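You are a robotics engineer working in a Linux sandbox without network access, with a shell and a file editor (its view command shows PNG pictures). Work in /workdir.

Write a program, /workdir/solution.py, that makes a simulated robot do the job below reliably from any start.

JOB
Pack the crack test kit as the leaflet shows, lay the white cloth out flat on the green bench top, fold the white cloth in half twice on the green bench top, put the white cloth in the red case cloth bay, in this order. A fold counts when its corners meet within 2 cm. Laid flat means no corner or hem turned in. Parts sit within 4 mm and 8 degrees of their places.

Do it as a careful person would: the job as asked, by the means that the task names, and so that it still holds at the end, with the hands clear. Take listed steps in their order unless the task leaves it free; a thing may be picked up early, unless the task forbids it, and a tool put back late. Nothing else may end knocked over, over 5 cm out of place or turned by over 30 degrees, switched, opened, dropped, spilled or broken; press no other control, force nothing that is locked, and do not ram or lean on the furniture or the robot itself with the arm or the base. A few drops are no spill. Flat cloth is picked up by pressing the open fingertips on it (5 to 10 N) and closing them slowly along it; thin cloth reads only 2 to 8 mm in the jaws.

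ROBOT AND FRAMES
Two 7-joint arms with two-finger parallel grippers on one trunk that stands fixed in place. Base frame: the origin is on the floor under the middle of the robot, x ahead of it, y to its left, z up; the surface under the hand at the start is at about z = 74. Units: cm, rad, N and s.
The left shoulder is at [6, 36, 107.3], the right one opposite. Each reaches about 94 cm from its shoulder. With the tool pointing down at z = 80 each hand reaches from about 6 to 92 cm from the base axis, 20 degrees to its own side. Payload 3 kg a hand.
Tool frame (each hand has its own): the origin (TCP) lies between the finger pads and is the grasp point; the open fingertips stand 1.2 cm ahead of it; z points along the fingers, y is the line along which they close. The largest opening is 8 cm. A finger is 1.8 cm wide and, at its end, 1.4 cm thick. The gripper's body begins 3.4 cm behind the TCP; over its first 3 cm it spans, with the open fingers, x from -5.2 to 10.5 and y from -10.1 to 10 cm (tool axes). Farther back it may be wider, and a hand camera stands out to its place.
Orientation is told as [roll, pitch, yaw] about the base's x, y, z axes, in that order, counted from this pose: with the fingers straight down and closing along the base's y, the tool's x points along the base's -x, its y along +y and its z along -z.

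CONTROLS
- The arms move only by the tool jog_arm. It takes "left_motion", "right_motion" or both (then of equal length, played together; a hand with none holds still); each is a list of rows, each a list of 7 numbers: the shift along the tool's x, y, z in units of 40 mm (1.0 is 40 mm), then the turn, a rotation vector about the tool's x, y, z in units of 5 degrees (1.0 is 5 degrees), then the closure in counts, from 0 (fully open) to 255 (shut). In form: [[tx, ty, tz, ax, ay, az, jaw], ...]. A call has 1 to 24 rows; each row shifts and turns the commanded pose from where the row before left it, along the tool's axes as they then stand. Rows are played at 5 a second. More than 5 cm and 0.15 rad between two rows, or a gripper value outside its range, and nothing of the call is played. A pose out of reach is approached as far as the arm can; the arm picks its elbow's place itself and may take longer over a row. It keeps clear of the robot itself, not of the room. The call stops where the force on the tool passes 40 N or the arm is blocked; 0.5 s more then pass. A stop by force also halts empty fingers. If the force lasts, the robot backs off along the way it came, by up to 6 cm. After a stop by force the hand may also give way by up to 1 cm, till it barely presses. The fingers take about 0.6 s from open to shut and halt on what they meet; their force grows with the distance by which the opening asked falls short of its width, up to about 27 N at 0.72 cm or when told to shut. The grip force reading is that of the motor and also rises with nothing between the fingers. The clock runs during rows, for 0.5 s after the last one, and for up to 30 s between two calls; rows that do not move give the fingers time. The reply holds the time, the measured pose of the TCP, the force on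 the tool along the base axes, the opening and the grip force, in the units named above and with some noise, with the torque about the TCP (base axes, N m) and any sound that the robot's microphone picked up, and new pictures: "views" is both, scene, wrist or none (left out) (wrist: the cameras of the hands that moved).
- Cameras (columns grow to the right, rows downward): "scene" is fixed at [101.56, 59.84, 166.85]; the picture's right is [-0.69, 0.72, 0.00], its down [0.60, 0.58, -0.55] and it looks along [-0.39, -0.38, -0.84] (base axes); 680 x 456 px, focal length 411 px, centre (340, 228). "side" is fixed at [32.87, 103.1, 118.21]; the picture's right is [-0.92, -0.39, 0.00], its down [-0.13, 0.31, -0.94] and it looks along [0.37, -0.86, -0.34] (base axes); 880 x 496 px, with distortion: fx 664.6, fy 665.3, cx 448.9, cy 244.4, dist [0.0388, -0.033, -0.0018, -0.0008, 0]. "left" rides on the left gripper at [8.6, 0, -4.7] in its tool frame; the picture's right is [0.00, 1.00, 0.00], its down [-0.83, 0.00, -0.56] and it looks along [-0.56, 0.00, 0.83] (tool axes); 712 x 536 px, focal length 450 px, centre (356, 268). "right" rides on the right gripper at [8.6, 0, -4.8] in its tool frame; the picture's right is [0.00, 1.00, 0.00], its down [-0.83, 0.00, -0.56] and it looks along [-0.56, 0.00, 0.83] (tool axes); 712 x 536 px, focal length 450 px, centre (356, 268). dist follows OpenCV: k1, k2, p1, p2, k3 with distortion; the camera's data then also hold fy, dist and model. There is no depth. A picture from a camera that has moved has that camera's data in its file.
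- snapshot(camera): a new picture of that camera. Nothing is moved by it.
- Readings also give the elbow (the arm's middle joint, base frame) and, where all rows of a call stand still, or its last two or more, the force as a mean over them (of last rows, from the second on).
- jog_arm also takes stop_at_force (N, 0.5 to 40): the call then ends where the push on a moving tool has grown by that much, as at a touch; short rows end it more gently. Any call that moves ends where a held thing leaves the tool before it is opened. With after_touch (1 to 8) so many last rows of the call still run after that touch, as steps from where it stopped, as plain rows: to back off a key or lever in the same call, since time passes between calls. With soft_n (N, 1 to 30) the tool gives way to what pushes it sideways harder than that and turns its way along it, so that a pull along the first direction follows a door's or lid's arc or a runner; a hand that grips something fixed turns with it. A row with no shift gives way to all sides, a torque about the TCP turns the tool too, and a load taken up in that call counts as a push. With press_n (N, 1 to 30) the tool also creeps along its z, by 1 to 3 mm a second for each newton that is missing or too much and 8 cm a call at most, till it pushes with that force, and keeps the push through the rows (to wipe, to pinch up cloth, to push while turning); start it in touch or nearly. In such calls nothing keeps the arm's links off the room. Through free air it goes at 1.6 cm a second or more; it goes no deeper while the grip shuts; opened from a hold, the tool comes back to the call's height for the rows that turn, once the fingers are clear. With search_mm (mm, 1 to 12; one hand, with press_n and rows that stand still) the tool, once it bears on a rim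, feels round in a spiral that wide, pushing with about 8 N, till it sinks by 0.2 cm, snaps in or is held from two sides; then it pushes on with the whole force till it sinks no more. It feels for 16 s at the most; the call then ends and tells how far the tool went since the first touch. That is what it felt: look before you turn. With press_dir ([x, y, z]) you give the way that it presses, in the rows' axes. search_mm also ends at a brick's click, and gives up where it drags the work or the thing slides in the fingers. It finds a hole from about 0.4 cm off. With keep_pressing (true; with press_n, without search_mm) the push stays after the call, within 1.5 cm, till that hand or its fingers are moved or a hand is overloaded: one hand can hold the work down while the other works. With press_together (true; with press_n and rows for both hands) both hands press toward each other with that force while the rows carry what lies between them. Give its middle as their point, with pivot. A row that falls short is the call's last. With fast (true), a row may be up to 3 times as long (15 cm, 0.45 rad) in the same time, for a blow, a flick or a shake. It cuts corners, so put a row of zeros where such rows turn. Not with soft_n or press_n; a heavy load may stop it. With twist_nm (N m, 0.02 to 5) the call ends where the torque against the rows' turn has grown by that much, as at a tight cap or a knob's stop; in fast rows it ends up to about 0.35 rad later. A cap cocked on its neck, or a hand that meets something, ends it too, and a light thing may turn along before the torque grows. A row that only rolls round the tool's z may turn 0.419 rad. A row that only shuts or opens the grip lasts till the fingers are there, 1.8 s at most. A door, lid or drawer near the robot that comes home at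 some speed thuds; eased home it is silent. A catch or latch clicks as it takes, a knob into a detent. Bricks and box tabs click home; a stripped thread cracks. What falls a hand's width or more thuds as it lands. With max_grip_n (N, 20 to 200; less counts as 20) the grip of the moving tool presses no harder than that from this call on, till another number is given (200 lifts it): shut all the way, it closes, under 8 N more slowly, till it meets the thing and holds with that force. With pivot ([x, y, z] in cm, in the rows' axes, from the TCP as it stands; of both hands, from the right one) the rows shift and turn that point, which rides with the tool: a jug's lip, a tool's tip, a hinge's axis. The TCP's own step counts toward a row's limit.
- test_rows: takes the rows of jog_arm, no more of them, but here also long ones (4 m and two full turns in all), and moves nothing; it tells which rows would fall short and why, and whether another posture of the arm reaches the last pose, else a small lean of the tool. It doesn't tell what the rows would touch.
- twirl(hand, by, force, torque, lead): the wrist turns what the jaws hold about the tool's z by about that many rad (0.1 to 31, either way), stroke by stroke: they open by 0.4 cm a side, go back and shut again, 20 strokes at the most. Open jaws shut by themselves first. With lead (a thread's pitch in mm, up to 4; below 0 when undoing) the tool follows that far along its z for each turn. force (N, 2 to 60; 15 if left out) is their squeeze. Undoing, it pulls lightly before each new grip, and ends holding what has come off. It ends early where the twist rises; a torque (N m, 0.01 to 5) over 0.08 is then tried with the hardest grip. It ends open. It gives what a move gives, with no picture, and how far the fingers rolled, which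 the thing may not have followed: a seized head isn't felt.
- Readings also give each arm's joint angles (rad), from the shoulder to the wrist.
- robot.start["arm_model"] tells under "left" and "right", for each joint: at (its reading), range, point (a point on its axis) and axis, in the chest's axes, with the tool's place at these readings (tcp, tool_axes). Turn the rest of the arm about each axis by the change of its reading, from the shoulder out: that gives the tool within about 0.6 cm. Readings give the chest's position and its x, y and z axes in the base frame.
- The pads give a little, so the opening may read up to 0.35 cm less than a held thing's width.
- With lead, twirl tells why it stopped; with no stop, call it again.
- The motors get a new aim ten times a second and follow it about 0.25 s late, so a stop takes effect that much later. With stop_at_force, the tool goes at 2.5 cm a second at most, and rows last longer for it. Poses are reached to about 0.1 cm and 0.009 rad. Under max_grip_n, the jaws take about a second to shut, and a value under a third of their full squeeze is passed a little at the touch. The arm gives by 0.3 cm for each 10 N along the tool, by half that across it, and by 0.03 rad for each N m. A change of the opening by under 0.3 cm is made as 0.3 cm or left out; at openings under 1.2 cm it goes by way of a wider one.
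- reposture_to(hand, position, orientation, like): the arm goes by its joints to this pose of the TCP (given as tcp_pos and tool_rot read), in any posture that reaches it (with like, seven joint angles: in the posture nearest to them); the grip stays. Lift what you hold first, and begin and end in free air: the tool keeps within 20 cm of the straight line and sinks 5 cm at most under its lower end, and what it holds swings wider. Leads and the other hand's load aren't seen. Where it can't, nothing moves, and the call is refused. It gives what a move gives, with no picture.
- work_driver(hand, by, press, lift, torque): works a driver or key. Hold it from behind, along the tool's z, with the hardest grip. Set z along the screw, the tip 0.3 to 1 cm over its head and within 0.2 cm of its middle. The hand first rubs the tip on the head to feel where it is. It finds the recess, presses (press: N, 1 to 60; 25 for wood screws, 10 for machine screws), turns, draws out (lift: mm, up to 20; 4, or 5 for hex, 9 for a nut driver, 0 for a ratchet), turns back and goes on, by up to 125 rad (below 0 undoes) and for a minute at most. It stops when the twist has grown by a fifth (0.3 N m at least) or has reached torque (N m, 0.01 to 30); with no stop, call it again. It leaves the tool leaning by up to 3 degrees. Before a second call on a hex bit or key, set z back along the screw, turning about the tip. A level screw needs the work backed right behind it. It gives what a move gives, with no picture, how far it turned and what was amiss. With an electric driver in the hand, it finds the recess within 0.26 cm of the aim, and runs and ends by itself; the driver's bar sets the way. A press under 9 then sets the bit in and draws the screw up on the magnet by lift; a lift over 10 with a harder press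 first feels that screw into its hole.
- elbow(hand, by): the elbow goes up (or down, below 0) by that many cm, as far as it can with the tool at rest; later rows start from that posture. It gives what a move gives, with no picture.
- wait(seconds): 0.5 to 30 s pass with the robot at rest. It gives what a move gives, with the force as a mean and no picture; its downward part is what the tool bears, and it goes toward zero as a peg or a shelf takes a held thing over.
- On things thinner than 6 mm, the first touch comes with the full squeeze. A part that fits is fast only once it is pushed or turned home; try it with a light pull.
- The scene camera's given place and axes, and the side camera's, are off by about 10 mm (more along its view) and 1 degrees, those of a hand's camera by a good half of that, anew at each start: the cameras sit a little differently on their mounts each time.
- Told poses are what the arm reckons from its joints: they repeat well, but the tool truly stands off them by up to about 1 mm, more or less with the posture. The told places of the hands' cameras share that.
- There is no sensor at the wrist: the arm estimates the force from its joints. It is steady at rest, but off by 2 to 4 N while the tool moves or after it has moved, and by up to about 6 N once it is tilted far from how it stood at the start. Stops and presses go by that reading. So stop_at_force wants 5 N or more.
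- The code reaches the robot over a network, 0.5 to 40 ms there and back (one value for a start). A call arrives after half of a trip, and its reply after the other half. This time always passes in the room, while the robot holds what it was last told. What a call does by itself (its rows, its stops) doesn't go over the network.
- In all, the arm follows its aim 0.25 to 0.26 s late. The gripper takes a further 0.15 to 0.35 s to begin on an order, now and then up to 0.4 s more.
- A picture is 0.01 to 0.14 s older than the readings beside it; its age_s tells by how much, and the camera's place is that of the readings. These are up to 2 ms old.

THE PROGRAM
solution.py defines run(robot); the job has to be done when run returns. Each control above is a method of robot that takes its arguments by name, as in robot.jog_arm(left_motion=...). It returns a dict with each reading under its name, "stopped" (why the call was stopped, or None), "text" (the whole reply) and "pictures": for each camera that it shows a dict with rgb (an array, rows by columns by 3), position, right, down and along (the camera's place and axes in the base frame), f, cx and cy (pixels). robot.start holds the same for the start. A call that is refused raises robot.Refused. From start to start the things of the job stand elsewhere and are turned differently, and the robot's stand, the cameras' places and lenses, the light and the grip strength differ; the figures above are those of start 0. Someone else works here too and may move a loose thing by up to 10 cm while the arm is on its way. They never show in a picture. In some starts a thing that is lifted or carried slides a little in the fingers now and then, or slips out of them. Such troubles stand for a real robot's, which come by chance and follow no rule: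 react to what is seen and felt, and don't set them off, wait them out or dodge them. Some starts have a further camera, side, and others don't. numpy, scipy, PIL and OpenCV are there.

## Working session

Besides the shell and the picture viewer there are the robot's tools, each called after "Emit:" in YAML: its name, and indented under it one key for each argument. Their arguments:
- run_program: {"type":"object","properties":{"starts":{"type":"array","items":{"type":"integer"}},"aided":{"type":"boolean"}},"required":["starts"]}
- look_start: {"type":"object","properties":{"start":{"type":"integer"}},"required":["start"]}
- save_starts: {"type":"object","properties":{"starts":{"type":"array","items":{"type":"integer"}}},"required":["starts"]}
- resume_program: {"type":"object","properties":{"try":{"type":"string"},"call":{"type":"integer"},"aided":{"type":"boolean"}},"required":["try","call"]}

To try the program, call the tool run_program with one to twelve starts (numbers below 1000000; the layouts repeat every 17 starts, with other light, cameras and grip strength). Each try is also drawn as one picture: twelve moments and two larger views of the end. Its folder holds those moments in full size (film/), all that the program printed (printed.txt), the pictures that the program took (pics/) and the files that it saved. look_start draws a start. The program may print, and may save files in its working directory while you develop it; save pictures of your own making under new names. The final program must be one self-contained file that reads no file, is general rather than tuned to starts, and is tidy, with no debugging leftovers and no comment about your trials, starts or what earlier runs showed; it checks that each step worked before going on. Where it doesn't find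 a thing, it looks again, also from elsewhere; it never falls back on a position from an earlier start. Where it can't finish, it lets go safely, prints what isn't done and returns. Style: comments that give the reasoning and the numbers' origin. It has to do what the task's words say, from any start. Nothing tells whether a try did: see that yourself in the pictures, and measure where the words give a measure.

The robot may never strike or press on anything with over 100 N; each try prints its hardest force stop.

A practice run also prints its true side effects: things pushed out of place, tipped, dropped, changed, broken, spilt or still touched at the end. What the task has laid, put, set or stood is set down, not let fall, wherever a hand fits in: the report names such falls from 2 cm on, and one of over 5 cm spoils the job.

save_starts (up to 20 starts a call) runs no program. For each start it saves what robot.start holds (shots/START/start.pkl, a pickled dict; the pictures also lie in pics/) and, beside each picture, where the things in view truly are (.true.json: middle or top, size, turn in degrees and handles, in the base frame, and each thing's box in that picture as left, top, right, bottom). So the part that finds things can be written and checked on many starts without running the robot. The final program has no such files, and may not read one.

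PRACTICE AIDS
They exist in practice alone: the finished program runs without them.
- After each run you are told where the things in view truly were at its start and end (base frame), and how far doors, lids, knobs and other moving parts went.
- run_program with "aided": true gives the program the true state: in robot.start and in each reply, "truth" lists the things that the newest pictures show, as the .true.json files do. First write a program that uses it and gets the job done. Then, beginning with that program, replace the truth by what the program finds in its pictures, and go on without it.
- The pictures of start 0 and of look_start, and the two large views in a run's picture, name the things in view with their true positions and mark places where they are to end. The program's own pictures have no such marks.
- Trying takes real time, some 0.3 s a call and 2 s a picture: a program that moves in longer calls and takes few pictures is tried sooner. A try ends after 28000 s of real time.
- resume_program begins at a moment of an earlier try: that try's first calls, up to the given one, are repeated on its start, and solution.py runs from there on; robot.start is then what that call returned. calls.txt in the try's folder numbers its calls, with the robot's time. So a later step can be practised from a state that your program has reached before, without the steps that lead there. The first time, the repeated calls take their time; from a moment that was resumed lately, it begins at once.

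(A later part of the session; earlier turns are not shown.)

```bash
cd /workdir && wc -l dev/m*.py && cat dev/m8_cloth.py
```

```text
   174 dev/m1_motion.py
   112 dev/m2_room.py
   169 dev/m3_vision.py
   338 dev/m4_things.py
   157 dev/m5_place.py
   323 dev/m6_pack.py
   127 dev/m7_sheet.py
   608 dev/m8_cloth.py
    33 dev/m9_main.py
  2041 total


# ---------------------------------------------------------------- handling the cloth

class Mishap(Exception):
    """The cloth has got away, or an arm was stopped while it held it."""


TOUCH_Z = BENCH_Z + FINGERTIP + 0.3
HOVER_Z = 88.0
# Hands that work less than 20 cm apart are splayed so far, for the wrists to clear each other.
SPLAY = 0.2
# Where the right hand's camera looks for the cloth, from the case's middle.
CLOTH_VIEWS = [(4, -58), (4, -80), (4, -36), (22, -58)]


def see_cloth(w, hand="right", near=None, distance=50):
    """Looks where the cloth should be, then from other headings and places till all of it is seen."""
    low, high = (w.near_edge + 0.4, w.case.middle[1] - 98.5), (w.near_edge + 60.5, w.case.middle[1] + 10)
    views, places = [], [w.case.xy(offset) for offset in CLOTH_VIEWS]
    xy = places.pop(0) if near is None else near
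    for yaw in (0.0, 0.7, -0.7, 0.0, 0.7, -0.7):
        views.append(w.look_at(hand, xy, distance, yaw))
        sheet = Sheet(views, low, high, BENCH_Z + 0.3, [w.case.footprint] + w.leaflet[:1])
        if sheet.whole:
            return sheet
        hand, distance, xy = "right", 50, sheet.middle if sheet.found or not places else places.pop(0)
    raise Unfinished("the cloth is not to be seen")


def leaned(pose, toward):
    """The pose with the fingers swung toward a level vector, by its length in rad."""
    axes = Rotation.from_rotvec(np.cross(at(toward, 0), UP)).as_matrix() @ pose.axes
    roll, pitch, yaw = Rotation.from_matrix(axes @ TOOL_DOWN).as_euler("xyz")
    return pose.but(yaw=pose.yaw + wrap(yaw - pose.yaw), tilt=-pitch, roll=roll)


def within_reach(hand, pose):
    """The pose with the fingers swung outward where the arm is too short, and inward where it is too close."""
    outward = unit(pose.p[:2] - SHOULDER[hand][:2])
    options = [leaned(pose, outward * lean) for lean in sorted(np.arange(-0.7, 0.46, 0.05), key=abs)]
    return options[np.argmax(np.minimum(Postures(hand, options).elbow_spare, 0.5))]


def level_reach(hand, pose):
    """The same by tilting as far as that will do, so that both fingertips stay equally high."""
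    options = [pose.but(tilt=pose.tilt + tilt) for tilt in np.arange(0, 0.46, 0.05)]
    return within_reach(hand, options[np.argmax(np.minimum(Postures(hand, options).elbow_spare, 0.7))])


def facing(middle, z, span, angle=0.0, lean=0.0, splay=0.0, turns=(0.0, 0.0), reach=within_reach):
    """Both hands shut, span apart and facing each other, the fingers closing along the heading angle.
    They lean toward that heading, are splayed so that the wrists stand apart, and turned each by its own."""
    poses = {}
    for hand, side, turn in zip(HANDS, (1, -1), turns):
        pose = Pose(at(middle + side * span / 2 * left_of(heading(angle)), z), angle - side * math.pi / 2 + turn, splay, gap=0.0)
        poses[hand] = reach(hand, leaned(pose, lean * heading(angle)))
    return poses


def opened(poses, gap):
    return {hand: pose.but(gap=gap) for hand, pose in poses.items()}


def shifted(poses, by):
    return {hand: pose.moved(np.array(by)) for hand, pose in poses.items()}


def paths(stations):
    return {hand: [poses[hand] for poses in stations] for hand in stations[0]}


def carry(w, stations, step, **options):
    """Takes the hands that hold the cloth through these poses."""
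    stopped = w.arms.play(paths(stations), step=step, **options)
    if (stopped and "stop_at_force" not in options) or min(map(w.arms.width, stations[0])) < 0.05:
        raise Mishap(stopped)
    return stopped


def close_up(w, view, xy, z=BENCH_Z + 0.2):
    """The cloth within 7 cm of xy."""
    return Sheet([view], np.maximum(xy - 7, (w.near_edge + 0.3, -999)), xy + 7, z)


def hover(w, sheet, poses):
    """Brings the hands over these poses. Returns what each sees of the cloth under it, or None where
    one was stopped or the cloth has been moved since it was seen."""
    for hand in HANDS:
        if hand not in poses or w.arms.twist(hand) > 1.0:
            w.park(hand)
    for hand in reversed(HANDS):
        if hand in poses and w.travel(hand, poses[hand].at_height(HOVER_Z)):
            return None
    seen, spots = {}, sheet.inner_spots(1.0)
    for hand, pose in poses.items():
        view, near = w.look(hand), spots[np.linalg.norm(spots - pose.p[:2], axis=1) < 18]
        if view.read(view.project(np.c_[near, np.full(len(near), BENCH_Z + 0.3)]), "bench").sum() > 12:
            return None
        seen[hand] = close_up(w, view, pose.p[:2])
    return seen


def press(w, poses, force):
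    """Sets the fingertips on the cloth. The push takes about 2 s to build up; before that the pads slide."""
    arms = w.arms
    if arms.play({hand: [pose.moved(UP * 2.4)] for hand, pose in poses.items()}):
        return False
    arms.play({hand: [pose.moved(UP * 0.6)] for hand, pose in poses.items()}, step=0.7)
    return not arms.play({hand: [arms.aim[hand]] * 13 for hand in poses}, press_n=force)


def withdraw(w, hands):
    w.arms.play({hand: [w.arms.aim[hand].at_height(max(w.arms.aim[hand].p[2], HOVER_Z))] for hand in hands})


def slide(w, sheet, hand, pose, shift, turn):
    """Slides the cloth under the fingertips. It grips itself better than the bench, so its layers keep together."""
    if hover(w, sheet, {hand: pose}) and press(w, {hand: pose}, 6):
        start = w.arms.aim[hand]
        w.arms.move(hand, start.but(p=start.p + at(shift, 0), yaw=start.yaw + turn), step=1.0, turn=0.1, press_n=6)
    withdraw(w, [hand])


def unpinch(w, poses, shifts=None):
    """Sets pinched cloth down and opens the fingers while they press on it, which draws the pleat flat."""
    arms, shifts = w.arms, shifts or dict.fromkeys(poses, np.zeros(3))
    arms.play({hand: [pose.moved(UP * 0.2).but(gap=0.0)] for hand, pose in poses.items()}, step=0.7)
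    rows, shares = {}, np.clip(np.arange(-7, 16) / 12, 0, 1)
    for hand, pose in poses.items():
        start, width = arms.aim[hand], arms.width(hand)
        # The fingers begin about one row after the arm, so they are told one row earlier.
        rows[hand] = [start.moved(way * shifts[hand]).but(gap=share and width + share * (pose.gap - width)) for way, share in zip(shares, shares[1:])]
    arms.play(rows, step=9.0, press_n=7)
    withdraw(w, poses)


def pinch(w, poses, force):
    """Pinches up the cloth, with one hand or both. Returns the hands that missed it; if any did, it is left lying."""
    arms = w.arms
    if not press(w, poses, force):
        withdraw(w, poses)
        return list(poses)
    for _ in range(3):
        # A pleat that buckles between the pads reads as a thing that left them, which ends the call.
        gaps = list(np.arange(max(arms.aim[hand].gap for hand in poses) - 0.5, 1.7, -1.0)) + [0.0, 0.0]
        stopped = arms.play({hand: [arms.aim[hand].but(gap=min(gap, arms.aim[hand].gap)) for gap in gaps] for hand in poses}, press_n=force)
        if not stopped or "40 N" in stopped:
            break
        for hand in poses:
            arms.aim[hand] = arms.aim[hand].but(gap=arms.width(hand))
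    arms.play({hand: [arms.aim[hand].at_height(TOUCH_Z + 2.3).but(gap=0.0)] for hand in poses}, step=1.0)
    missed = [hand for hand in poses if arms.width(hand) < 0.08]
    if missed:
        unpinch(w, poses)
    return missed


def drop_over_bench(w):
    """After a mishap: what still hangs in a hand is brought over the bench and laid down drawn out."""
    arms, middle = w.arms, np.array([w.near_edge + 12, w.case.middle[1] - 50])
    holding = [hand for hand in HANDS if arms.width(hand) > 0.05 and arms.aim[hand].gap == 0]
    for hand in HANDS:
        if hand not in holding:
            arms.set_gap(hand, 8.0)
            w.park(hand)
    if len(holding) == 2:
        span = np.linalg.norm(arms.aim["left"].p - arms.aim["right"].p)
        stations = [facing(middle, 114, span), facing(middle + [22, 0], TOUCH_Z + 2, span)]
    else:
        stations = [{hand: within_reach(hand, arms.aim[hand].but(p=at(xy, z), tilt=0.0, roll=0.0)) for hand in holding}
                    for xy, z in ((arms.aim[holding[0]].p, 114), (middle, 120), (middle + [22, 8], TOUCH_Z + 2))] if holding else []
    if holding:
        arms.play(paths(stations), step=2.0)
        arms.play({hand: [arms.aim[hand].but(gap=8.0)] for hand in holding})
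        withdraw(w, holding)


# ---------------------------------------------------------------- laying it flat

# Rumpled cloth buckles between fingers 3 cm apart, which fit on a narrow strip; flat cloth needs 5 cm.
NARROW, WIDE = 3.0, 5.0


def corner_pinch(corner, partner, diagonal, gap):
    """The pinch on a corner, facing the other corner. It closes along the diagonal or along the side hem;
    a corner that will not buckle one way does so the other. The outer pad stands on the very corner."""
    shared, side = sorted(corner.legs, key=lambda leg: -leg @ (partner.xy - corner.xy))
    inward = unit(side + shared) if diagonal else side
    across = left_of(inward) * np.sign(left_of(inward) @ shared)
    depth = (1.3 if diagonal else 0.9) + gap / 2 + 0.4 * (gap - NARROW)
    return Pose(at(corner.xy + depth * inward + (0 if diagonal else 1.1) * across, TOUCH_Z), bearing_of(across), gap=gap)


def usable(w, hand, poses, spare, room):
    postures = Postures(hand, poses)
    return (postures.spare > spare) & (postures.clearance(w.obstacles()) > room)


def slid(xy, centre, shift, turn):
    return centre + shift + (xy - centre) @ turn_z(turn)[:2, :2].T


def is_open(sheet):
    """Whether the cloth is spread out, but for pleats and turned tips."""
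    return sheet.area > 0.85 * CLOTH_SIDE ** 2


def far_corners(sheet):
    """Of an open cloth, left and right. One whose tip is turned in counts from its crease."""
    near_left, near_right, far_right, far_left = sheet.quad(0.0)[0]
    pair = []
    for xy, ends in ((far_left, (far_right, near_left)), (far_right, (far_left, near_right))):
        legs, blunt = tuple(unit(end - xy) for end in ends), np.linalg.norm(sheet.outline - xy, axis=1).min()
        pair.append(Corner(xy + max(blunt - 0.6, 0) * unit(sum(legs)), legs, 0.0))
    return pair


def plan_pinches(w, sheet, pair, styles):
    """The least slide of the cloth after which the hands can pinch this pair of corners, left and right.
    Returns (cost, shift, turn, the pinches as the cloth now lies), or None."""
    line = bearing_of(pair[0].xy - pair[1].xy) - math.pi / 2
    pinches = {hand: corner_pinch(corner, partner, *styles[hand]) for hand, corner, partner in zip(HANDS, pair, pair[::-1])}
    spots, moves = sheet.inner_spots(0.3)[::5], []
    # Rumpled cloth is stiff enough to be turned by the fingertips; open cloth would wrinkle.
    for turn in [0.0] if is_open(sheet) else np.arange(-4, 5) * 0.35:
        # Hands on a line more than 0.9 rad from the shoulders' line would cross the arms.
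        if abs(wrap(line + turn)) < 0.9:
            shifts = lattice(np.arange(-30, 31, 2.0), np.arange(-36, 45, 2.0))
            places = slid(spots, sheet.middle, shifts[:, None], turn)
            on_bench = (places[..., 0] > w.near_edge) & (places[..., 0] < w.near_edge + 61) & (places[..., 1] > w.case.middle[1] - 99)
            places = np.concatenate([places, np.full(places.shape[:2] + (1,), BENCH_Z)], -1)
            free = np.min([column.distance(places).min(1) for column in [w.case.footprint] + w.leaflet[:1]], axis=0) > 2
            moves += [(np.linalg.norm(shift) + 30 * abs(turn), shift, turn) for shift, fine in zip(shifts, free & (on_bench.mean(1) > 0.9))
                      if fine or not (turn or shift.any())]
    moves.sort(key=lambda move: move[0])
    for first in range(0, len(moves), 200):
        some = moves[first:first + 200]
        # A slide aims well inside the limits, since it is not exact.
        slack, fine = np.array([1.5 * (cost > 0) for cost, _, _ in some]), True
        for hand, side in zip(HANDS, (1, -1)):
            pose = pinches[hand]
            poses = [pose.but(p=at(slid(pose.p[:2], sheet.middle, shift, turn), TOUCH_Z), yaw=wrap(pose.yaw + turn + side * math.pi / 2) - side * math.pi / 2)
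                     for _, shift, turn in some]
            fine &= usable(w, hand, poses, 0.5 + slack, 0.5 + slack * 0.5) & (np.array([q.p[0] for q in poses]) > w.near_edge + 3 + slack)
        if fine.any():
            return (*some[fine.argmax()], pinches)
    return None


def plan_lift(w, sheet, shunned, styles):
    """Chooses two corners that seem to share a hem; those near the shunned spots have been tried in vain.
    They are to lie on the cloth's far side: taken from the near side, their tips would end turned over."""
    corners, pairs = far_corners(sheet) if is_open(sheet) else sheet.corners()[:6], []
    for a in corners:
        for b in corners:
            line = b.xy - a.xy
            astray = sum(1 - max(leg @ unit(line) * way for leg in corner.legs) for corner, way in ((a, 1), (b, -1)))
            if 14 < np.linalg.norm(line) < CLOTH_SIDE + 1.5 and (a.xy - sheet.middle) @ left_of(line) > 0:
                vain = sum(np.linalg.norm(corner.xy - xy) < 3 for corner in (a, b) for xy in shunned)
                pairs.append((a.doubt + b.doubt + 2 * astray + 0.3 * vain, (a, b)))
    best = None
    for doubt, pair in sorted(pairs, key=lambda option: option[0]):
        if best and doubt > best[0]:
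            break
        plan = plan_pinches(w, sheet, pair, styles)
        if plan and (not best or doubt + 0.02 * plan[0] < best[0]):
            best = (doubt + 0.02 * plan[0], *plan[1:])
    if not best:
        raise Unfinished("no two corners of the cloth can be got at")
    return best[1:]


def slide_whole(w, sheet, shift, turn):
    """Slides the cloth by a spot on its leading side, so that it is pulled rather than pushed."""
    spots = sheet.inner_spots(2.0)
    lead = sheet.middle + 10 * unit(shift) / (1 + 5 * abs(turn))
    spots, options = spots[np.argsort(np.linalg.norm(spots - lead, axis=1))[:60]], []
    for hand in HANDS:
        starts = [Pose(at(xy, TOUCH_Z), yaw, gap=7.0) for xy in spots for yaw in np.arange(-1.8, 1.81, 0.3)]
        ends = [q.but(p=at(slid(q.p[:2], sheet.middle, shift, turn), TOUCH_Z), yaw=q.yaw + turn) for q in starts]
        tips = np.array([[q.p[:2] + side * 4.2 * left_of(heading(q.yaw)) for side in (-1, 1)] for q in starts])
        fine = (sheet.read(sheet.depth, tips).min(1) > 1.5) & usable(w, hand, starts, 0.5, 0.5) & usable(w, hand, ends, 0.5, 0.5)
        options += [(np.linalg.norm(a.p[:2] - lead) + 2 * (hand == "left"), hand, a, b)
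                    for a, b, ok in zip(starts, ends, fine) if ok and b.p[0] > w.near_edge + 6]
    if not options:
        raise Unfinished("no hand can slide the cloth")
    _, hand, start, end = min(options, key=lambda option: option[0])
< truncated lines 300-342 >
...)
    outward, down = dict(zip(HANDS, map(heading, turns))), held(end, TOUCH_Z, span, reach=lambda hand, pose: pose)

    def landing(ahead, out, height, lean):
        return {hand: level_reach(hand, leaned(pose.moved(at([ahead, 0] + out * outward[hand], height)), lean * outward[hand]))
                for hand, pose in down.items()}

    # The tips that stick out under the fingers roll under if they touch while hanging straight, so they are swung
    # outward. The way in is shallow, since slack left by a steep one would stay as a pleat along the hem.
    shorter, back = max(gap for _, gap in styles.values()) - NARROW, VAR["back"].pop(0)
    note("back", back)
    carry(w, [held(x, z - shorter, span) for x, z in ((-3.2, 114), (-3.2, 105), (11.5, 103), (0.62 * end, 75.2 + 0.44 * end))]
          + [landing(-5, 0, 2.6, 0.45)], 2.0)
    carry(w, [landing(0, 0, 1.0 + back / 2, 0.45)], 1.0)
    peek(w, "over", HANDS)
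    carry(w, [landing(0, 0.8 - back, 0.4, 0.0)], 0.8)
    peek(w, "down", HANDS)
    unpinch(w, {hand: pose.but(gap=styles[hand][1] + 0.6) for hand, pose in landing(0, 0.8 - back, 0, 0).items()},
            {hand: at((styles[hand][1] / 2 + 1 + back) * outward[hand], 0) for hand in HANDS})
    return np.array([edge + end - 13, y])


def smooth(w, sheet):
    """Strokes the cloth out over each far corner while the other hand holds its middle down. That draws out
    pleats, and then the finger slips on the taut cloth."""
    corners, angle = sheet.quad(0.0)
    for hand, side, corner in zip(HANDS, (1, -1), corners[[3, 2]]):
        out, other = unit(corner - corners.mean(0)), OTHER[hand]
        ends = [level_reach(hand, Pose(at(corner + 0.5 * out, TOUCH_Z), angle - side * turn, gap=0.0)) for turn in np.arange(0.8, -0.9, -0.4)]
        postures = Postures(hand, ends)
        end = ends[np.argmax(np.minimum(postures.clearance(w.obstacles()), 2.0) + np.minimum(postures.spare, 0.0))]
        poses = {hand: end.moved(at(-10 * out, 0)),
                 other: Pose(at(corners.mean(0) - 4 * out, TOUCH_Z), angle + side * math.pi / 2, gap=0.0)}
        if hover(w, sheet, poses) and press(w, poses, 5):
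            w.arms.play({hand: [w.arms.aim[hand].moved(at(10 * out, 0))], other: [w.arms.aim[other]]}, step=0.7, press_n=5)
        withdraw(w, HANDS)
        peek(w, "stroked", (hand,))


def is_flat(sheet):
    """The hems are a little wavy and the corners round; a tip that is turned in blunts its corner by 1.3 cm or more."""
    short, _, blunt = sheet.misfit(0.0, CLOTH_SIDE, CLOTH_SIDE)
    return sheet.area > 0.965 * CLOTH_SIDE ** 2 and short < 1.2 and blunt < 1.05


def overhangs(w, sheet):
    return (sheet.outline[:, 0] < w.near_edge + 0.9).sum() * CELL > 4


def lay_flat(w):
    """Returns the cloth as seen lying flat."""
    near, shunned, styles, spreads, strokes = None, [], {"left": (True, NARROW), "right": (False, NARROW)}, 0, 0
    for _ in range(20):
        sheet = see_cloth(w, near=near)
        near = sheet.middle
        note_cloth("seen")
        if spreads and overhangs(w, sheet) and not shunned and sheet.outline[:, 0].max() < w.near_edge + CLOTH_SIDE + 6:
            shift, turn = np.array([max(w.near_edge + CLOTH_SIDE + 3 - sheet.outline[:, 0].max(), 3.0), 0.0]), 0.0
        elif is_flat(sheet):
            return sheet
        elif is_open(sheet) and strokes < 2 * spreads:
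            smooth(w, sheet)
            strokes += 1
            continue
        else:
            shift, turn, pinches = plan_lift(w, sheet, shunned, styles)
        if turn or shift.any():
            slide_whole(w, sheet, shift, turn)
            near = near + shift
            continue
        pinches = {hand: pose.but(yaw=wrap(pose.yaw + side * math.pi / 2) - side * math.pi / 2) for (hand, pose), side in zip(pinches.items(), (1, -1))}
        if hover(w, sheet, pinches):
            missed = pinch(w, pinches, 12 if any(gap == WIDE for _, gap in styles.values()) else 7)
            for hand in missed:
                diagonal, gap = styles[hand]
                shunned.append(pinches[hand].p[:2])
                styles[hand] = (diagonal != (gap == WIDE), WIDE)
            if not missed:
                near, shunned, styles, spreads = spread(w, styles), [], dict.fromkeys(HANDS, (True, WIDE)), spreads + 1
    raise Unfinished("the cloth does not lie flat")


# ---------------------------------------------------------------- folding

def pinch_middle_line(w, sheet):
    """Pinches both ends of the flat cloth's middle line. Returns whether both hands hold it."""
    corners, angle = sheet.quad(0.0)
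    near_left, near_right, far_right, far_left = corners
    ahead, inward = heading(angle), -left_of(heading(angle))
    spots = {"left": (near_left + far_left) / 2 + 1.6 * inward, "right": (near_right + far_right) / 2 - 1.6 * inward}
    poses = {hand: level_reach(hand, Pose(at(spots[hand], TOUCH_Z), angle - side * math.pi / 2, gap=WIDE)) for hand, side in zip(HANDS, (1, -1))}
    seen = hover(w, sheet, poses)
    if not seen:
        return False
    # A stripe marks the middle line better than the outline does. Its middle is half way along a blue hem,
    # and 0.6 cm past half way along a plain one, counted from that hem's blue end.
    blue = [sheet.read(sheet.blue, np.linspace(a, b, 40)[4:-4] + STRIPE / 2 * left_of(unit(b - a))).mean() for a, b in zip(corners, np.roll(corners, -1, 0))]
    for hand, side in zip(HANDS, (1, -1)):
        plain = side * (blue[3] - blue[1]) < 0
        error = seen[hand].stripe(spots[hand] + 0.4 * side * inward, ahead) + math.copysign(0.6 * plain, blue[2] - blue[0]) + 0.05 + 0.2 * side
        poses[hand] = poses[hand].moved(at(error * ahead, 0))
    return not pinch(w, poses, 12)


def fold_to_strip(w, sheet):
    """The cloth is lifted by its middle line, so that the halves hang with their corners together, and wiped
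    over the bench's edge. Returns the strip as seen, its crease on the far side."""
    arms, edge, y = w.arms, w.near_edge, w.case.middle[1] - 45
    for _ in range(4):
        if pinch_middle_line(w, sheet):
            break
        sheet = see_cloth(w, near=sheet.middle)
        if not is_flat(sheet):
            raise Mishap("the cloth no longer lies flat")
    else:
        raise Mishap("the first fold was not pinched")
    left, right = (arms.aim[hand].p[:2] for hand in HANDS)
    span = np.linalg.norm(left - right)
    # Fingers that point back let the cloth trail without a kink, and keep the wrists off the shoulders.
    end = min(28.0, 70.0 - edge)
    way = [facing(np.array([edge + x, y]), z, span, lean=-0.4)
           for x, z in ((-1.7, 95), (-1.7, 83), (3.8, 77.5), (18, 76.9), (end, 76.9), (end + 3, 77.2), (end + 5, 79.4))]
    carry(w, [facing((left + right) / 2, 95, span, bearing_of(left - right) - math.pi / 2), way[0]], 2.0)
    carry(w, way[1:5], 1.5)
    # The pinched ridge is let go and pushed over by the rear fingers.
    arms.play(paths([opened(poses, 2.6) for poses in (way[4], way[4], way[5], way[6])]), step=0.8)
    withdraw(w, HANDS)
    return see_cloth(w, near=np.array([edge + 20, y]), distance=42)


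# In the second fold the hands stand 1.7 cm inside the strip's sides. The outer pad stands on the very end, and the
# pinch takes up the last 4.6 cm; so near the end and pressed hard, the lower layer buckles along with the upper one.
SPAN, TAKEN, OUTER_PAD = CLOTH_SIDE / 2 - 2 * 1.7, 4.6, 0.5
LANDING_LEAN = -0.5


def over_strip(corner, angle, ahead, height, lean=0.0):
    """Both hands over the strip that runs from this near right corner toward the heading angle."""
    middle = corner + ahead * heading(angle) + CLOTH_SIDE / 4 * left_of(heading(angle))
    return facing(middle, TOUCH_Z + height, SPAN, angle, lean, SPLAY, reach=level_reach)


def crease_x(w):
    """Where the second crease is to lie: as near as bench and robot allow, since the hands lean away to land."""
    return max(w.near_edge + 3.5, 40.0)


def folding_place(w):
    """Where the strip's near right corner is to lie: 43 cm or more from the shoulders, as an arm cannot
    gauge its push closer in, and as far left as case and leaflet leave room for the left arm."""
    def room(corner):
        crease = crease_x(w) - corner[0]
        poses = [over_strip(corner, 0.0, *station)["left"] for station in ((3, 0), (crease + 14, 1, LANDING_LEAN), (crease + 24, 1))]
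        return min(Postures("left", poses).clearance(w.obstacles()).min(), 2.5)

    return max((np.array([max(w.near_edge + 4, 49.0), w.case.middle[1] - y]) for y in range(48, 60)), key=room)


def pinch_end(w, sheet, angle):
    """Pinches the strip's near end. Returns whether both hands hold it."""
    ahead, right, depth = heading(angle), -left_of(heading(angle)), VAR["outer"] + VAR["span"] / 2
    corner = sheet.quad(angle)[0][1]
    poses = opened(over_strip(corner, angle, depth, 0), VAR["span"] - 1.4)
    seen = hover(w, sheet, poses)
    if not seen:
        return False
    sideways = seen["right"].edge(corner + depth * ahead, right)
    for hand, pose in poses.items():
        poses[hand] = pose.moved(at(sideways * right - seen[hand].edge(pose.p[:2] - depth * ahead + (hand == "left") * right, -ahead) * ahead, 0))
    note_cloth("before")
    if pinch(w, poses, VAR["force"]):
        return False
    peek(w, "pinched", HANDS); note("widths", *map(w.arms.width, HANDS))
    return True


def see_far_end(w, corner, angle):
    """The far right corner and the heading of the strip that lies under the hands, as their cameras see it."""
    ahead, left = heading(angle), left_of(heading(angle))
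    seen = {hand: close_up(w, w.look(hand), corner + across * left) for hand, across in zip(HANDS, (14, 2))}
    ends = {hand: seen[hand].edge(corner + across * left, ahead) for hand, across in zip(HANDS, (14, 2))}
    corner = corner + ends["right"] * ahead
    corner = corner - seen["right"].edge(corner - 1.5 * ahead, -left) * left
    note("far end", corner, angle, ends); note_cloth("far end")
    return corner, angle + np.clip((ends["right"] - ends["left"]) / 12, -0.05, 0.05)


def carry_over(w, corner, angle):
    """Draws the strip near by its pinched end and brings that end over the other one.
    Returns the far right corner and the heading of the lower half."""
    crease = np.array([crease_x(w), corner[1]])
    # Lifted 16 cm, the strip's far end trails 24 cm behind the fingers.
    carry(w, [over_strip(corner, angle, 2, 8), over_strip(crease, 0.0, -5.5, 16, -0.2)], 1.8)
    peek(w, "drawn")
    carry(w, [over_strip(crease, 0.0, ahead, height, lean) for ahead, height, lean in ((2, 13, -0.2), (8, 9.5, -0.3), (10.5, 6, LANDING_LEAN))], 1.5)
    return see_far_end(w, crease + (CLOTH_SIDE / 2, 0), 0.0)


def land(w, corner, angle):
    """The pinched tip is doubled back, and lying flat it would stay so. It springs open if the upper finger makes
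    room while the lower one still props it up; then the hands draw away and let it sink."""
    def propping(gap, ahead=0.0, lean=LANDING_LEAN):
        return opened(over_strip(corner, angle, VAR["over"] - TAKEN + ahead - gap / 2 * math.cos(lean), 1.0 - gap / 2 * math.sin(lean), lean), gap)

    carry(w, [shifted(propping(0.0, -0.3), 1.5 * UP), propping(0.0)], 0.8)
    peek(w, "landed", HANDS)
    w.arms.play(paths([propping(gap) for gap in (1.3, 2.0, 2.7, 3.4, 4.1, 4.8, 5.5, 5.5, 5.5)]))
    peek(w, "opened", HANDS)
    w.arms.play(paths([propping(5.5, 5.0)]), step=0.6)
    peek(w, "drawn away", HANDS)
    withdraw(w, HANDS)


def fold_to_square(w, sheet):
    """The strip is turned to point away from the robot, and its near end is brought over to the far one.
    Returns the square as seen, the second crease near and the first on the left."""
    place, angle = folding_place(w), -math.pi / 2
    for _ in range(7):
        corners, angle = sheet.quad(angle)
        middle = corners.mean(0)
        if abs(angle) > 0.2 or np.linalg.norm(corners[1] - place) > 3:
            goal = place + (CLOTH_SIDE / 2, CLOTH_SIDE / 4)
            slide(w, sheet, "right", Pose(at(middle, TOUCH_Z), angle + math.pi / 2), goal - middle, -angle)
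            middle, angle = goal, 0.0
        elif pinch_end(w, sheet, angle):
            break
        sheet = see_cloth(w, near=middle, distance=44)
    else:
        raise Mishap("the second fold was not pinched")
    corner, angle = carry_over(w, corners[1], angle)
    land(w, corner, angle)
    return see_cloth(w, near=corner + CLOTH_SIDE / 4 * (left_of(heading(angle)) - heading(angle)), distance=36)


# ---------------------------------------------------------------- into the bay

def see_in_bay(w):
    views = [w.look_at("left", w.case.xy(Case.BAY), 36, yaw) for yaw in (0.0, -0.8)]
    return Sheet(views, w.case.middle - [21, 24], w.case.middle + [7.5, 21], Case.FLOOR + 0.7)


def put_in_bay(w, sheet):
    """Hanging from one point the square would fall into pleats. So it is turned with its second crease
    toward the case, taken by that crease and drawn low over the case's right wall."""
    arms, case, off = w.arms, w.case, VAR["off"]
    slant = max(off / 9.25 * 0.8, 0.08)
    way = [(-4.3 + off + (y - 11.6) * slant - 1.8 * min(1, (11.6 - y) / 14) * (off < 1), y, z) for y, z in ((-28, 78), (-20, 85), (-9, 85), (-2, 81.5), (5, 79), (11.6, 77.3))]
    before, ahead, angle = case.xy((max(way[0][0] - off, -11.5), -38)), case.yaw + math.pi / 2, 0.0
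    for gap, inside in [(4.2, 3.4)] * 4:
        corners, angle = sheet.quad(angle)
        middle = corners.mean(0)
        if np.linalg.norm(middle - before) > 3 or abs(angle - ahead) > 0.15:
            slide(w, sheet, "right", Pose(at(middle, TOUCH_Z + 0.3), angle), before - middle, ahead - angle)
            sheet, angle = see_cloth(w, "left", before, 36), ahead
            note_cloth("turned")
            corners, angle = sheet.quad(angle)
        # One finger stands on the bench as a wall; the other rolls the crease against it.
        crease = (corners[2] + corners[3]) / 2 - off * left_of(heading(angle))
        grasp = {"left": Pose(at(crease + (gap / 2 - inside) * heading(angle), TOUCH_Z + 0.3), angle - math.pi / 2, gap=gap)}
        if hover(w, sheet, grasp) and not pinch(w, grasp, 10):
            break
        sheet = see_cloth(w, "left", before, 36)
    else:
        raise Mishap("the crease was not pinched")
    carry(w, [{"left": Pose(at(case.xy((x, y)), z), case.yaw, gap=0.0)} for x, y, z in way], 1.2)
    arms.set_gap("left", 2.6)
    withdraw(w, ["left"])
    bay = case.xy(Case.BAY)
    for _ in range(3):
        sheet = see_in_bay(w)
        if not sheet.found:
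            break
        if (np.abs((sheet.outline - bay) @ turn_z(case.yaw)[:2, :2]) < Case.BAY_HALF).all():
            return sheet
        note_cloth("dropped")
        corners, angle = sheet.quad(ahead)
        slide(w, sheet, "left", Pose(at(corners.mean(0), TOUCH_Z + 0.6), angle - math.pi / 2), bay - corners.mean(0), ahead - angle)
    raise Unfinished("the cloth does not lie within the bay")
```

```bash
cd /workdir && cat dev/t1.py && cat dev/x_util.py && cat dev/m9_main.py && cat tools/build.sh
```

```text
trace('calibrate', 'search_part', 'plan_transfer', 'find_in_fingers+', 'take', 'lower_into', 'transfer', 'is_there', 'find_again', 'Case.fitted', 'plan_lift', 'pinch', 'is_flat', 'Sheet.misfit', 'laying_place', 'slide+',
      'pinch_middle_line', 'pinch_end', 'folding_place', 'Sheet.edge', 'Sheet.stripe', 'turn_brush+', 'drop_over_bench')
VAR = {}
def note(*a): LOG.note(*a)
def corners_now():
    t = LOG.T.get('white cloth') or {}; return t, np.array(t.get('own_corners', np.zeros((4, 3))))
def cl(tag, line=True):
    t, c = corners_now()
    d = lambda i, j: np.linalg.norm(c[i, :2] - c[j, :2])
    m = {'flat': t.get('lies_open'), 'seen': t.get('lies_open'), 'strip': '%.1f/%.1f' % (d(0, 3), d(1, 2))}.get(tag, '%.1f' % max(d(i, j) for i in range(4) for j in range(4)))
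    LOG.note('CLOTH', tag, m, c.tolist(), t.get('lies_open'), t.get('top_z'))
    if line: LOG.line += ' %s %s' % (tag, m)
def note_cloth(tag): cl(tag, False)
def peek(w, tag, hands=('right',)):
    for h in hands: LOG.snapshot(camera=h)
    cl(tag, False)
def choose(robot):
    import random
    r = random.Random(int(robot.start['pictures']['left']['rgb'].astype(np.int64).sum()))
    VAR.update({'back': [r.choice([0, 0, 1.0, 1.0, 2.0])] + [1.5] * 20, 'off': r.choice([0.5, 2.5]), 'over': r.choice([0.5, 1.3])})
    LOG.note('VAR', VAR); LOG.line = 'b%.0f o%.1f f%.1f' % (VAR['back'][0], VAR['over'], VAR['off'])
def after(name, f):
    g = globals()[name]
    def h(*a, **k):
        try: r = g(*a, **k)
        except (Mishap, Unfinished) as e: LOG.note('RAISED', name, e); LOG.line += ' !' + name; raise
        f(r, *a); return r
    globals()[name] = h
def mark(t): LOG.line += t
after('pack', lambda r, w: (LOG.note('mounts', w.cameras['left'].mount, w.cameras['right'].mount), mark(' packed %d' % LOG.t)))
after('spread', lambda *a: mark(' S')); after('smooth', lambda *a: mark('m'))
after('lay_flat', lambda *a: cl('flat'))
after('fold_to_strip', lambda s, *a: (cl('strip'), s.misfit(0, 18.5, 37)))
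after('fold_to_square', lambda s, *a: (cl('square'), s.misfit(0, 18.5, 18.5)))
after('put_in_bay', lambda s, *a: (cl('bay'), s.misfit(1.57, 18.5, 18.5)))
real_run = run
@logged
def run(robot):
    LOG.cap = 720; choose(robot); real_run(robot); mark(' t%d' % LOG.t)

np.set_printoptions(precision=1, suppress=True, linewidth=200)
def truth(A, cam=None):
    if cam: LOG.snapshot(camera=cam)
    return np.array(LOG.T['white cloth']['own_corners'])
def say(A, tag, cam=None):
    c = truth(A, cam); t = LOG.T['white cloth']
    print(len(LOG.log) - 1, tag, 'w', A.width('left'), A.width('right'), 'g', round(A.reply['left_grip_force']), round(A.reply['right_grip_force']), ' '.join(x + str(v) for x, v in zip('ABCD', c)), t['lies_open'], t['top_z'], (A.reply['stopped'] or '')[:90]); return c
def bare(robot, cx, cy):
    w = Workplace(robot); w.case = Case(np.array([cx, cy]), 0.0); w.near_edge = cx - 21.3; w.unknown = []
    w.pockets = dict(zip(('white can', 'red can', 'blue can'), Case.CAN_POCKETS), **Case.SMALL_POCKETS)
    w.parts = {k.name: w.home(k) for k in KINDS}
    w.leaflet = [Column(w.case.xy((30, 4)), BENCH_Z + 26.5, (10.0, 22.0))]
    return w
def touch(w, poses, force):
    A = w.arms
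    for h in reversed(HANDS):
        if h in poses and np.linalg.norm(A.aim[h].p[:2] - poses[h].p[:2]) > 6: w.travel(h, poses[h].at_height(HOVER_Z))
    A.play({h: [q.at_height(TOUCH_Z + 2.6)] for h, q in poses.items()})
    A.play({h: [q.at_height(TOUCH_Z + 0.6)] for h, q in poses.items()}, step=0.7)
    A.play({h: [A.aim[h]] * 13 for h in poses}, press_n=force)
def shut(w, hands, force, to=0.0):
    A = w.arms
    for _ in range(3):
        g0 = max(A.aim[h].gap for h in hands); gaps = list(np.arange(g0 - 0.5, max(to, 1.2) + 0.2, -1.0)) + [to] * (2 if to == 0 else 1)
        s = A.play({h: [A.aim[h].but(gap=min(g, A.aim[h].gap)) for g in gaps] for h in hands}, press_n=force)
        if not s or '40 N' in s: return s
        for h in hands: A.aim[h] = A.aim[h].but(gap=A.width(h))
def unpinch(w, poses):
    A = w.arms
    A.play({h: [q.at_height(TOUCH_Z + .2).but(gap=0.0)] for h, q in poses.items()}, step=0.7)
    A.play({h: [A.aim[h].but(gap=s * q.gap) for s in (0, 0, 0, 0, 0, 0.5, 1)] for h, q in poses.items()}, press_n=7)
    A.play({h: [A.aim[h].at_height(79)] for h in poses})
def drag(w, hand, pose, shift, turn):
    A = w.arms; w.park(OTHER[hand]); touch(w, {hand: pose}, 6); s = A.aim[hand]
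    A.move(hand, s.but(p=s.p + at(shift, 0), yaw=s.yaw + turn), step=1.0, turn=0.1, press_n=6); withdraw(w, [hand])
def align_strip(w, to):
    """A,B on top; A,D near. Turns the strip along x, crease on the left"""
    A = w.arms; c = truth(A, 'right')[:, :2]; u = unit(c[1] + c[2] - c[0] - c[3]); mid = c.mean(0) + 9.25 * left_of(u); a = bearing_of(u)
    drag(w, 'right', Pose(at(mid, TOUCH_Z), a + math.pi / 2), to - mid, -a)
    w.look_at('right', to, 44, 0.0); return say(A, 'aligned', 'right')
def end_poses(c, far, d, gap, lean=0.0, z=TOUCH_Z, ins=(1.7, 1.7)):
    c = c[:, :2]; u = unit(c[1] + c[2] - c[0] - c[3]); v = left_of(u); way = 1 if far else -1
    pair = c[[1, 2]] if far else c[[0, 3]]
    end = pair.mean(0); mid = end + (18.5 - ins[0] + ins[1]) / 2 * v - way * d * u
    return {h: q.but(gap=gap) for h, q in facing(mid, z, 18.5 - sum(ins), bearing_of(u), -way * lean).items()}, mid, bearing_of(u)


# ---------------------------------------------------------------- the job

def stow_cloth(w):
    """After a mishap the cloth is spread and folded anew."""
    for _ in range(3):
        try:
            w.doing = 1
            flat = lay_flat(w)
            w.doing = 2
            square = fold_to_square(w, fold_to_strip(w, flat))
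            w.doing = 3
            return put_in_bay(w, square)
        except Mishap as mishap:
            reason = mishap
            drop_over_bench(w)
    raise Unfinished(reason)


STEPS = ["packing the kit", "laying the cloth flat", "folding it twice", "putting it in the bay"]


def run(robot):
    w = Workplace(robot)
    try:
        w.survey()
        pack(w)
        stow_cloth(w)
    except Unfinished as reason:
        print(f"Not done: {', '.join(STEPS[w.doing:])} ({reason}).")
    for hand in HANDS:
        w.park(hand)
#!/bin/bash
cd /workdir; cat dev/m[0-9]*_*.py dev/t_log.py ${1:-dev/t1.py} > solution.py; python -m pyflakes solution.py 2>/dev/null | head; python -c "import solution"
```

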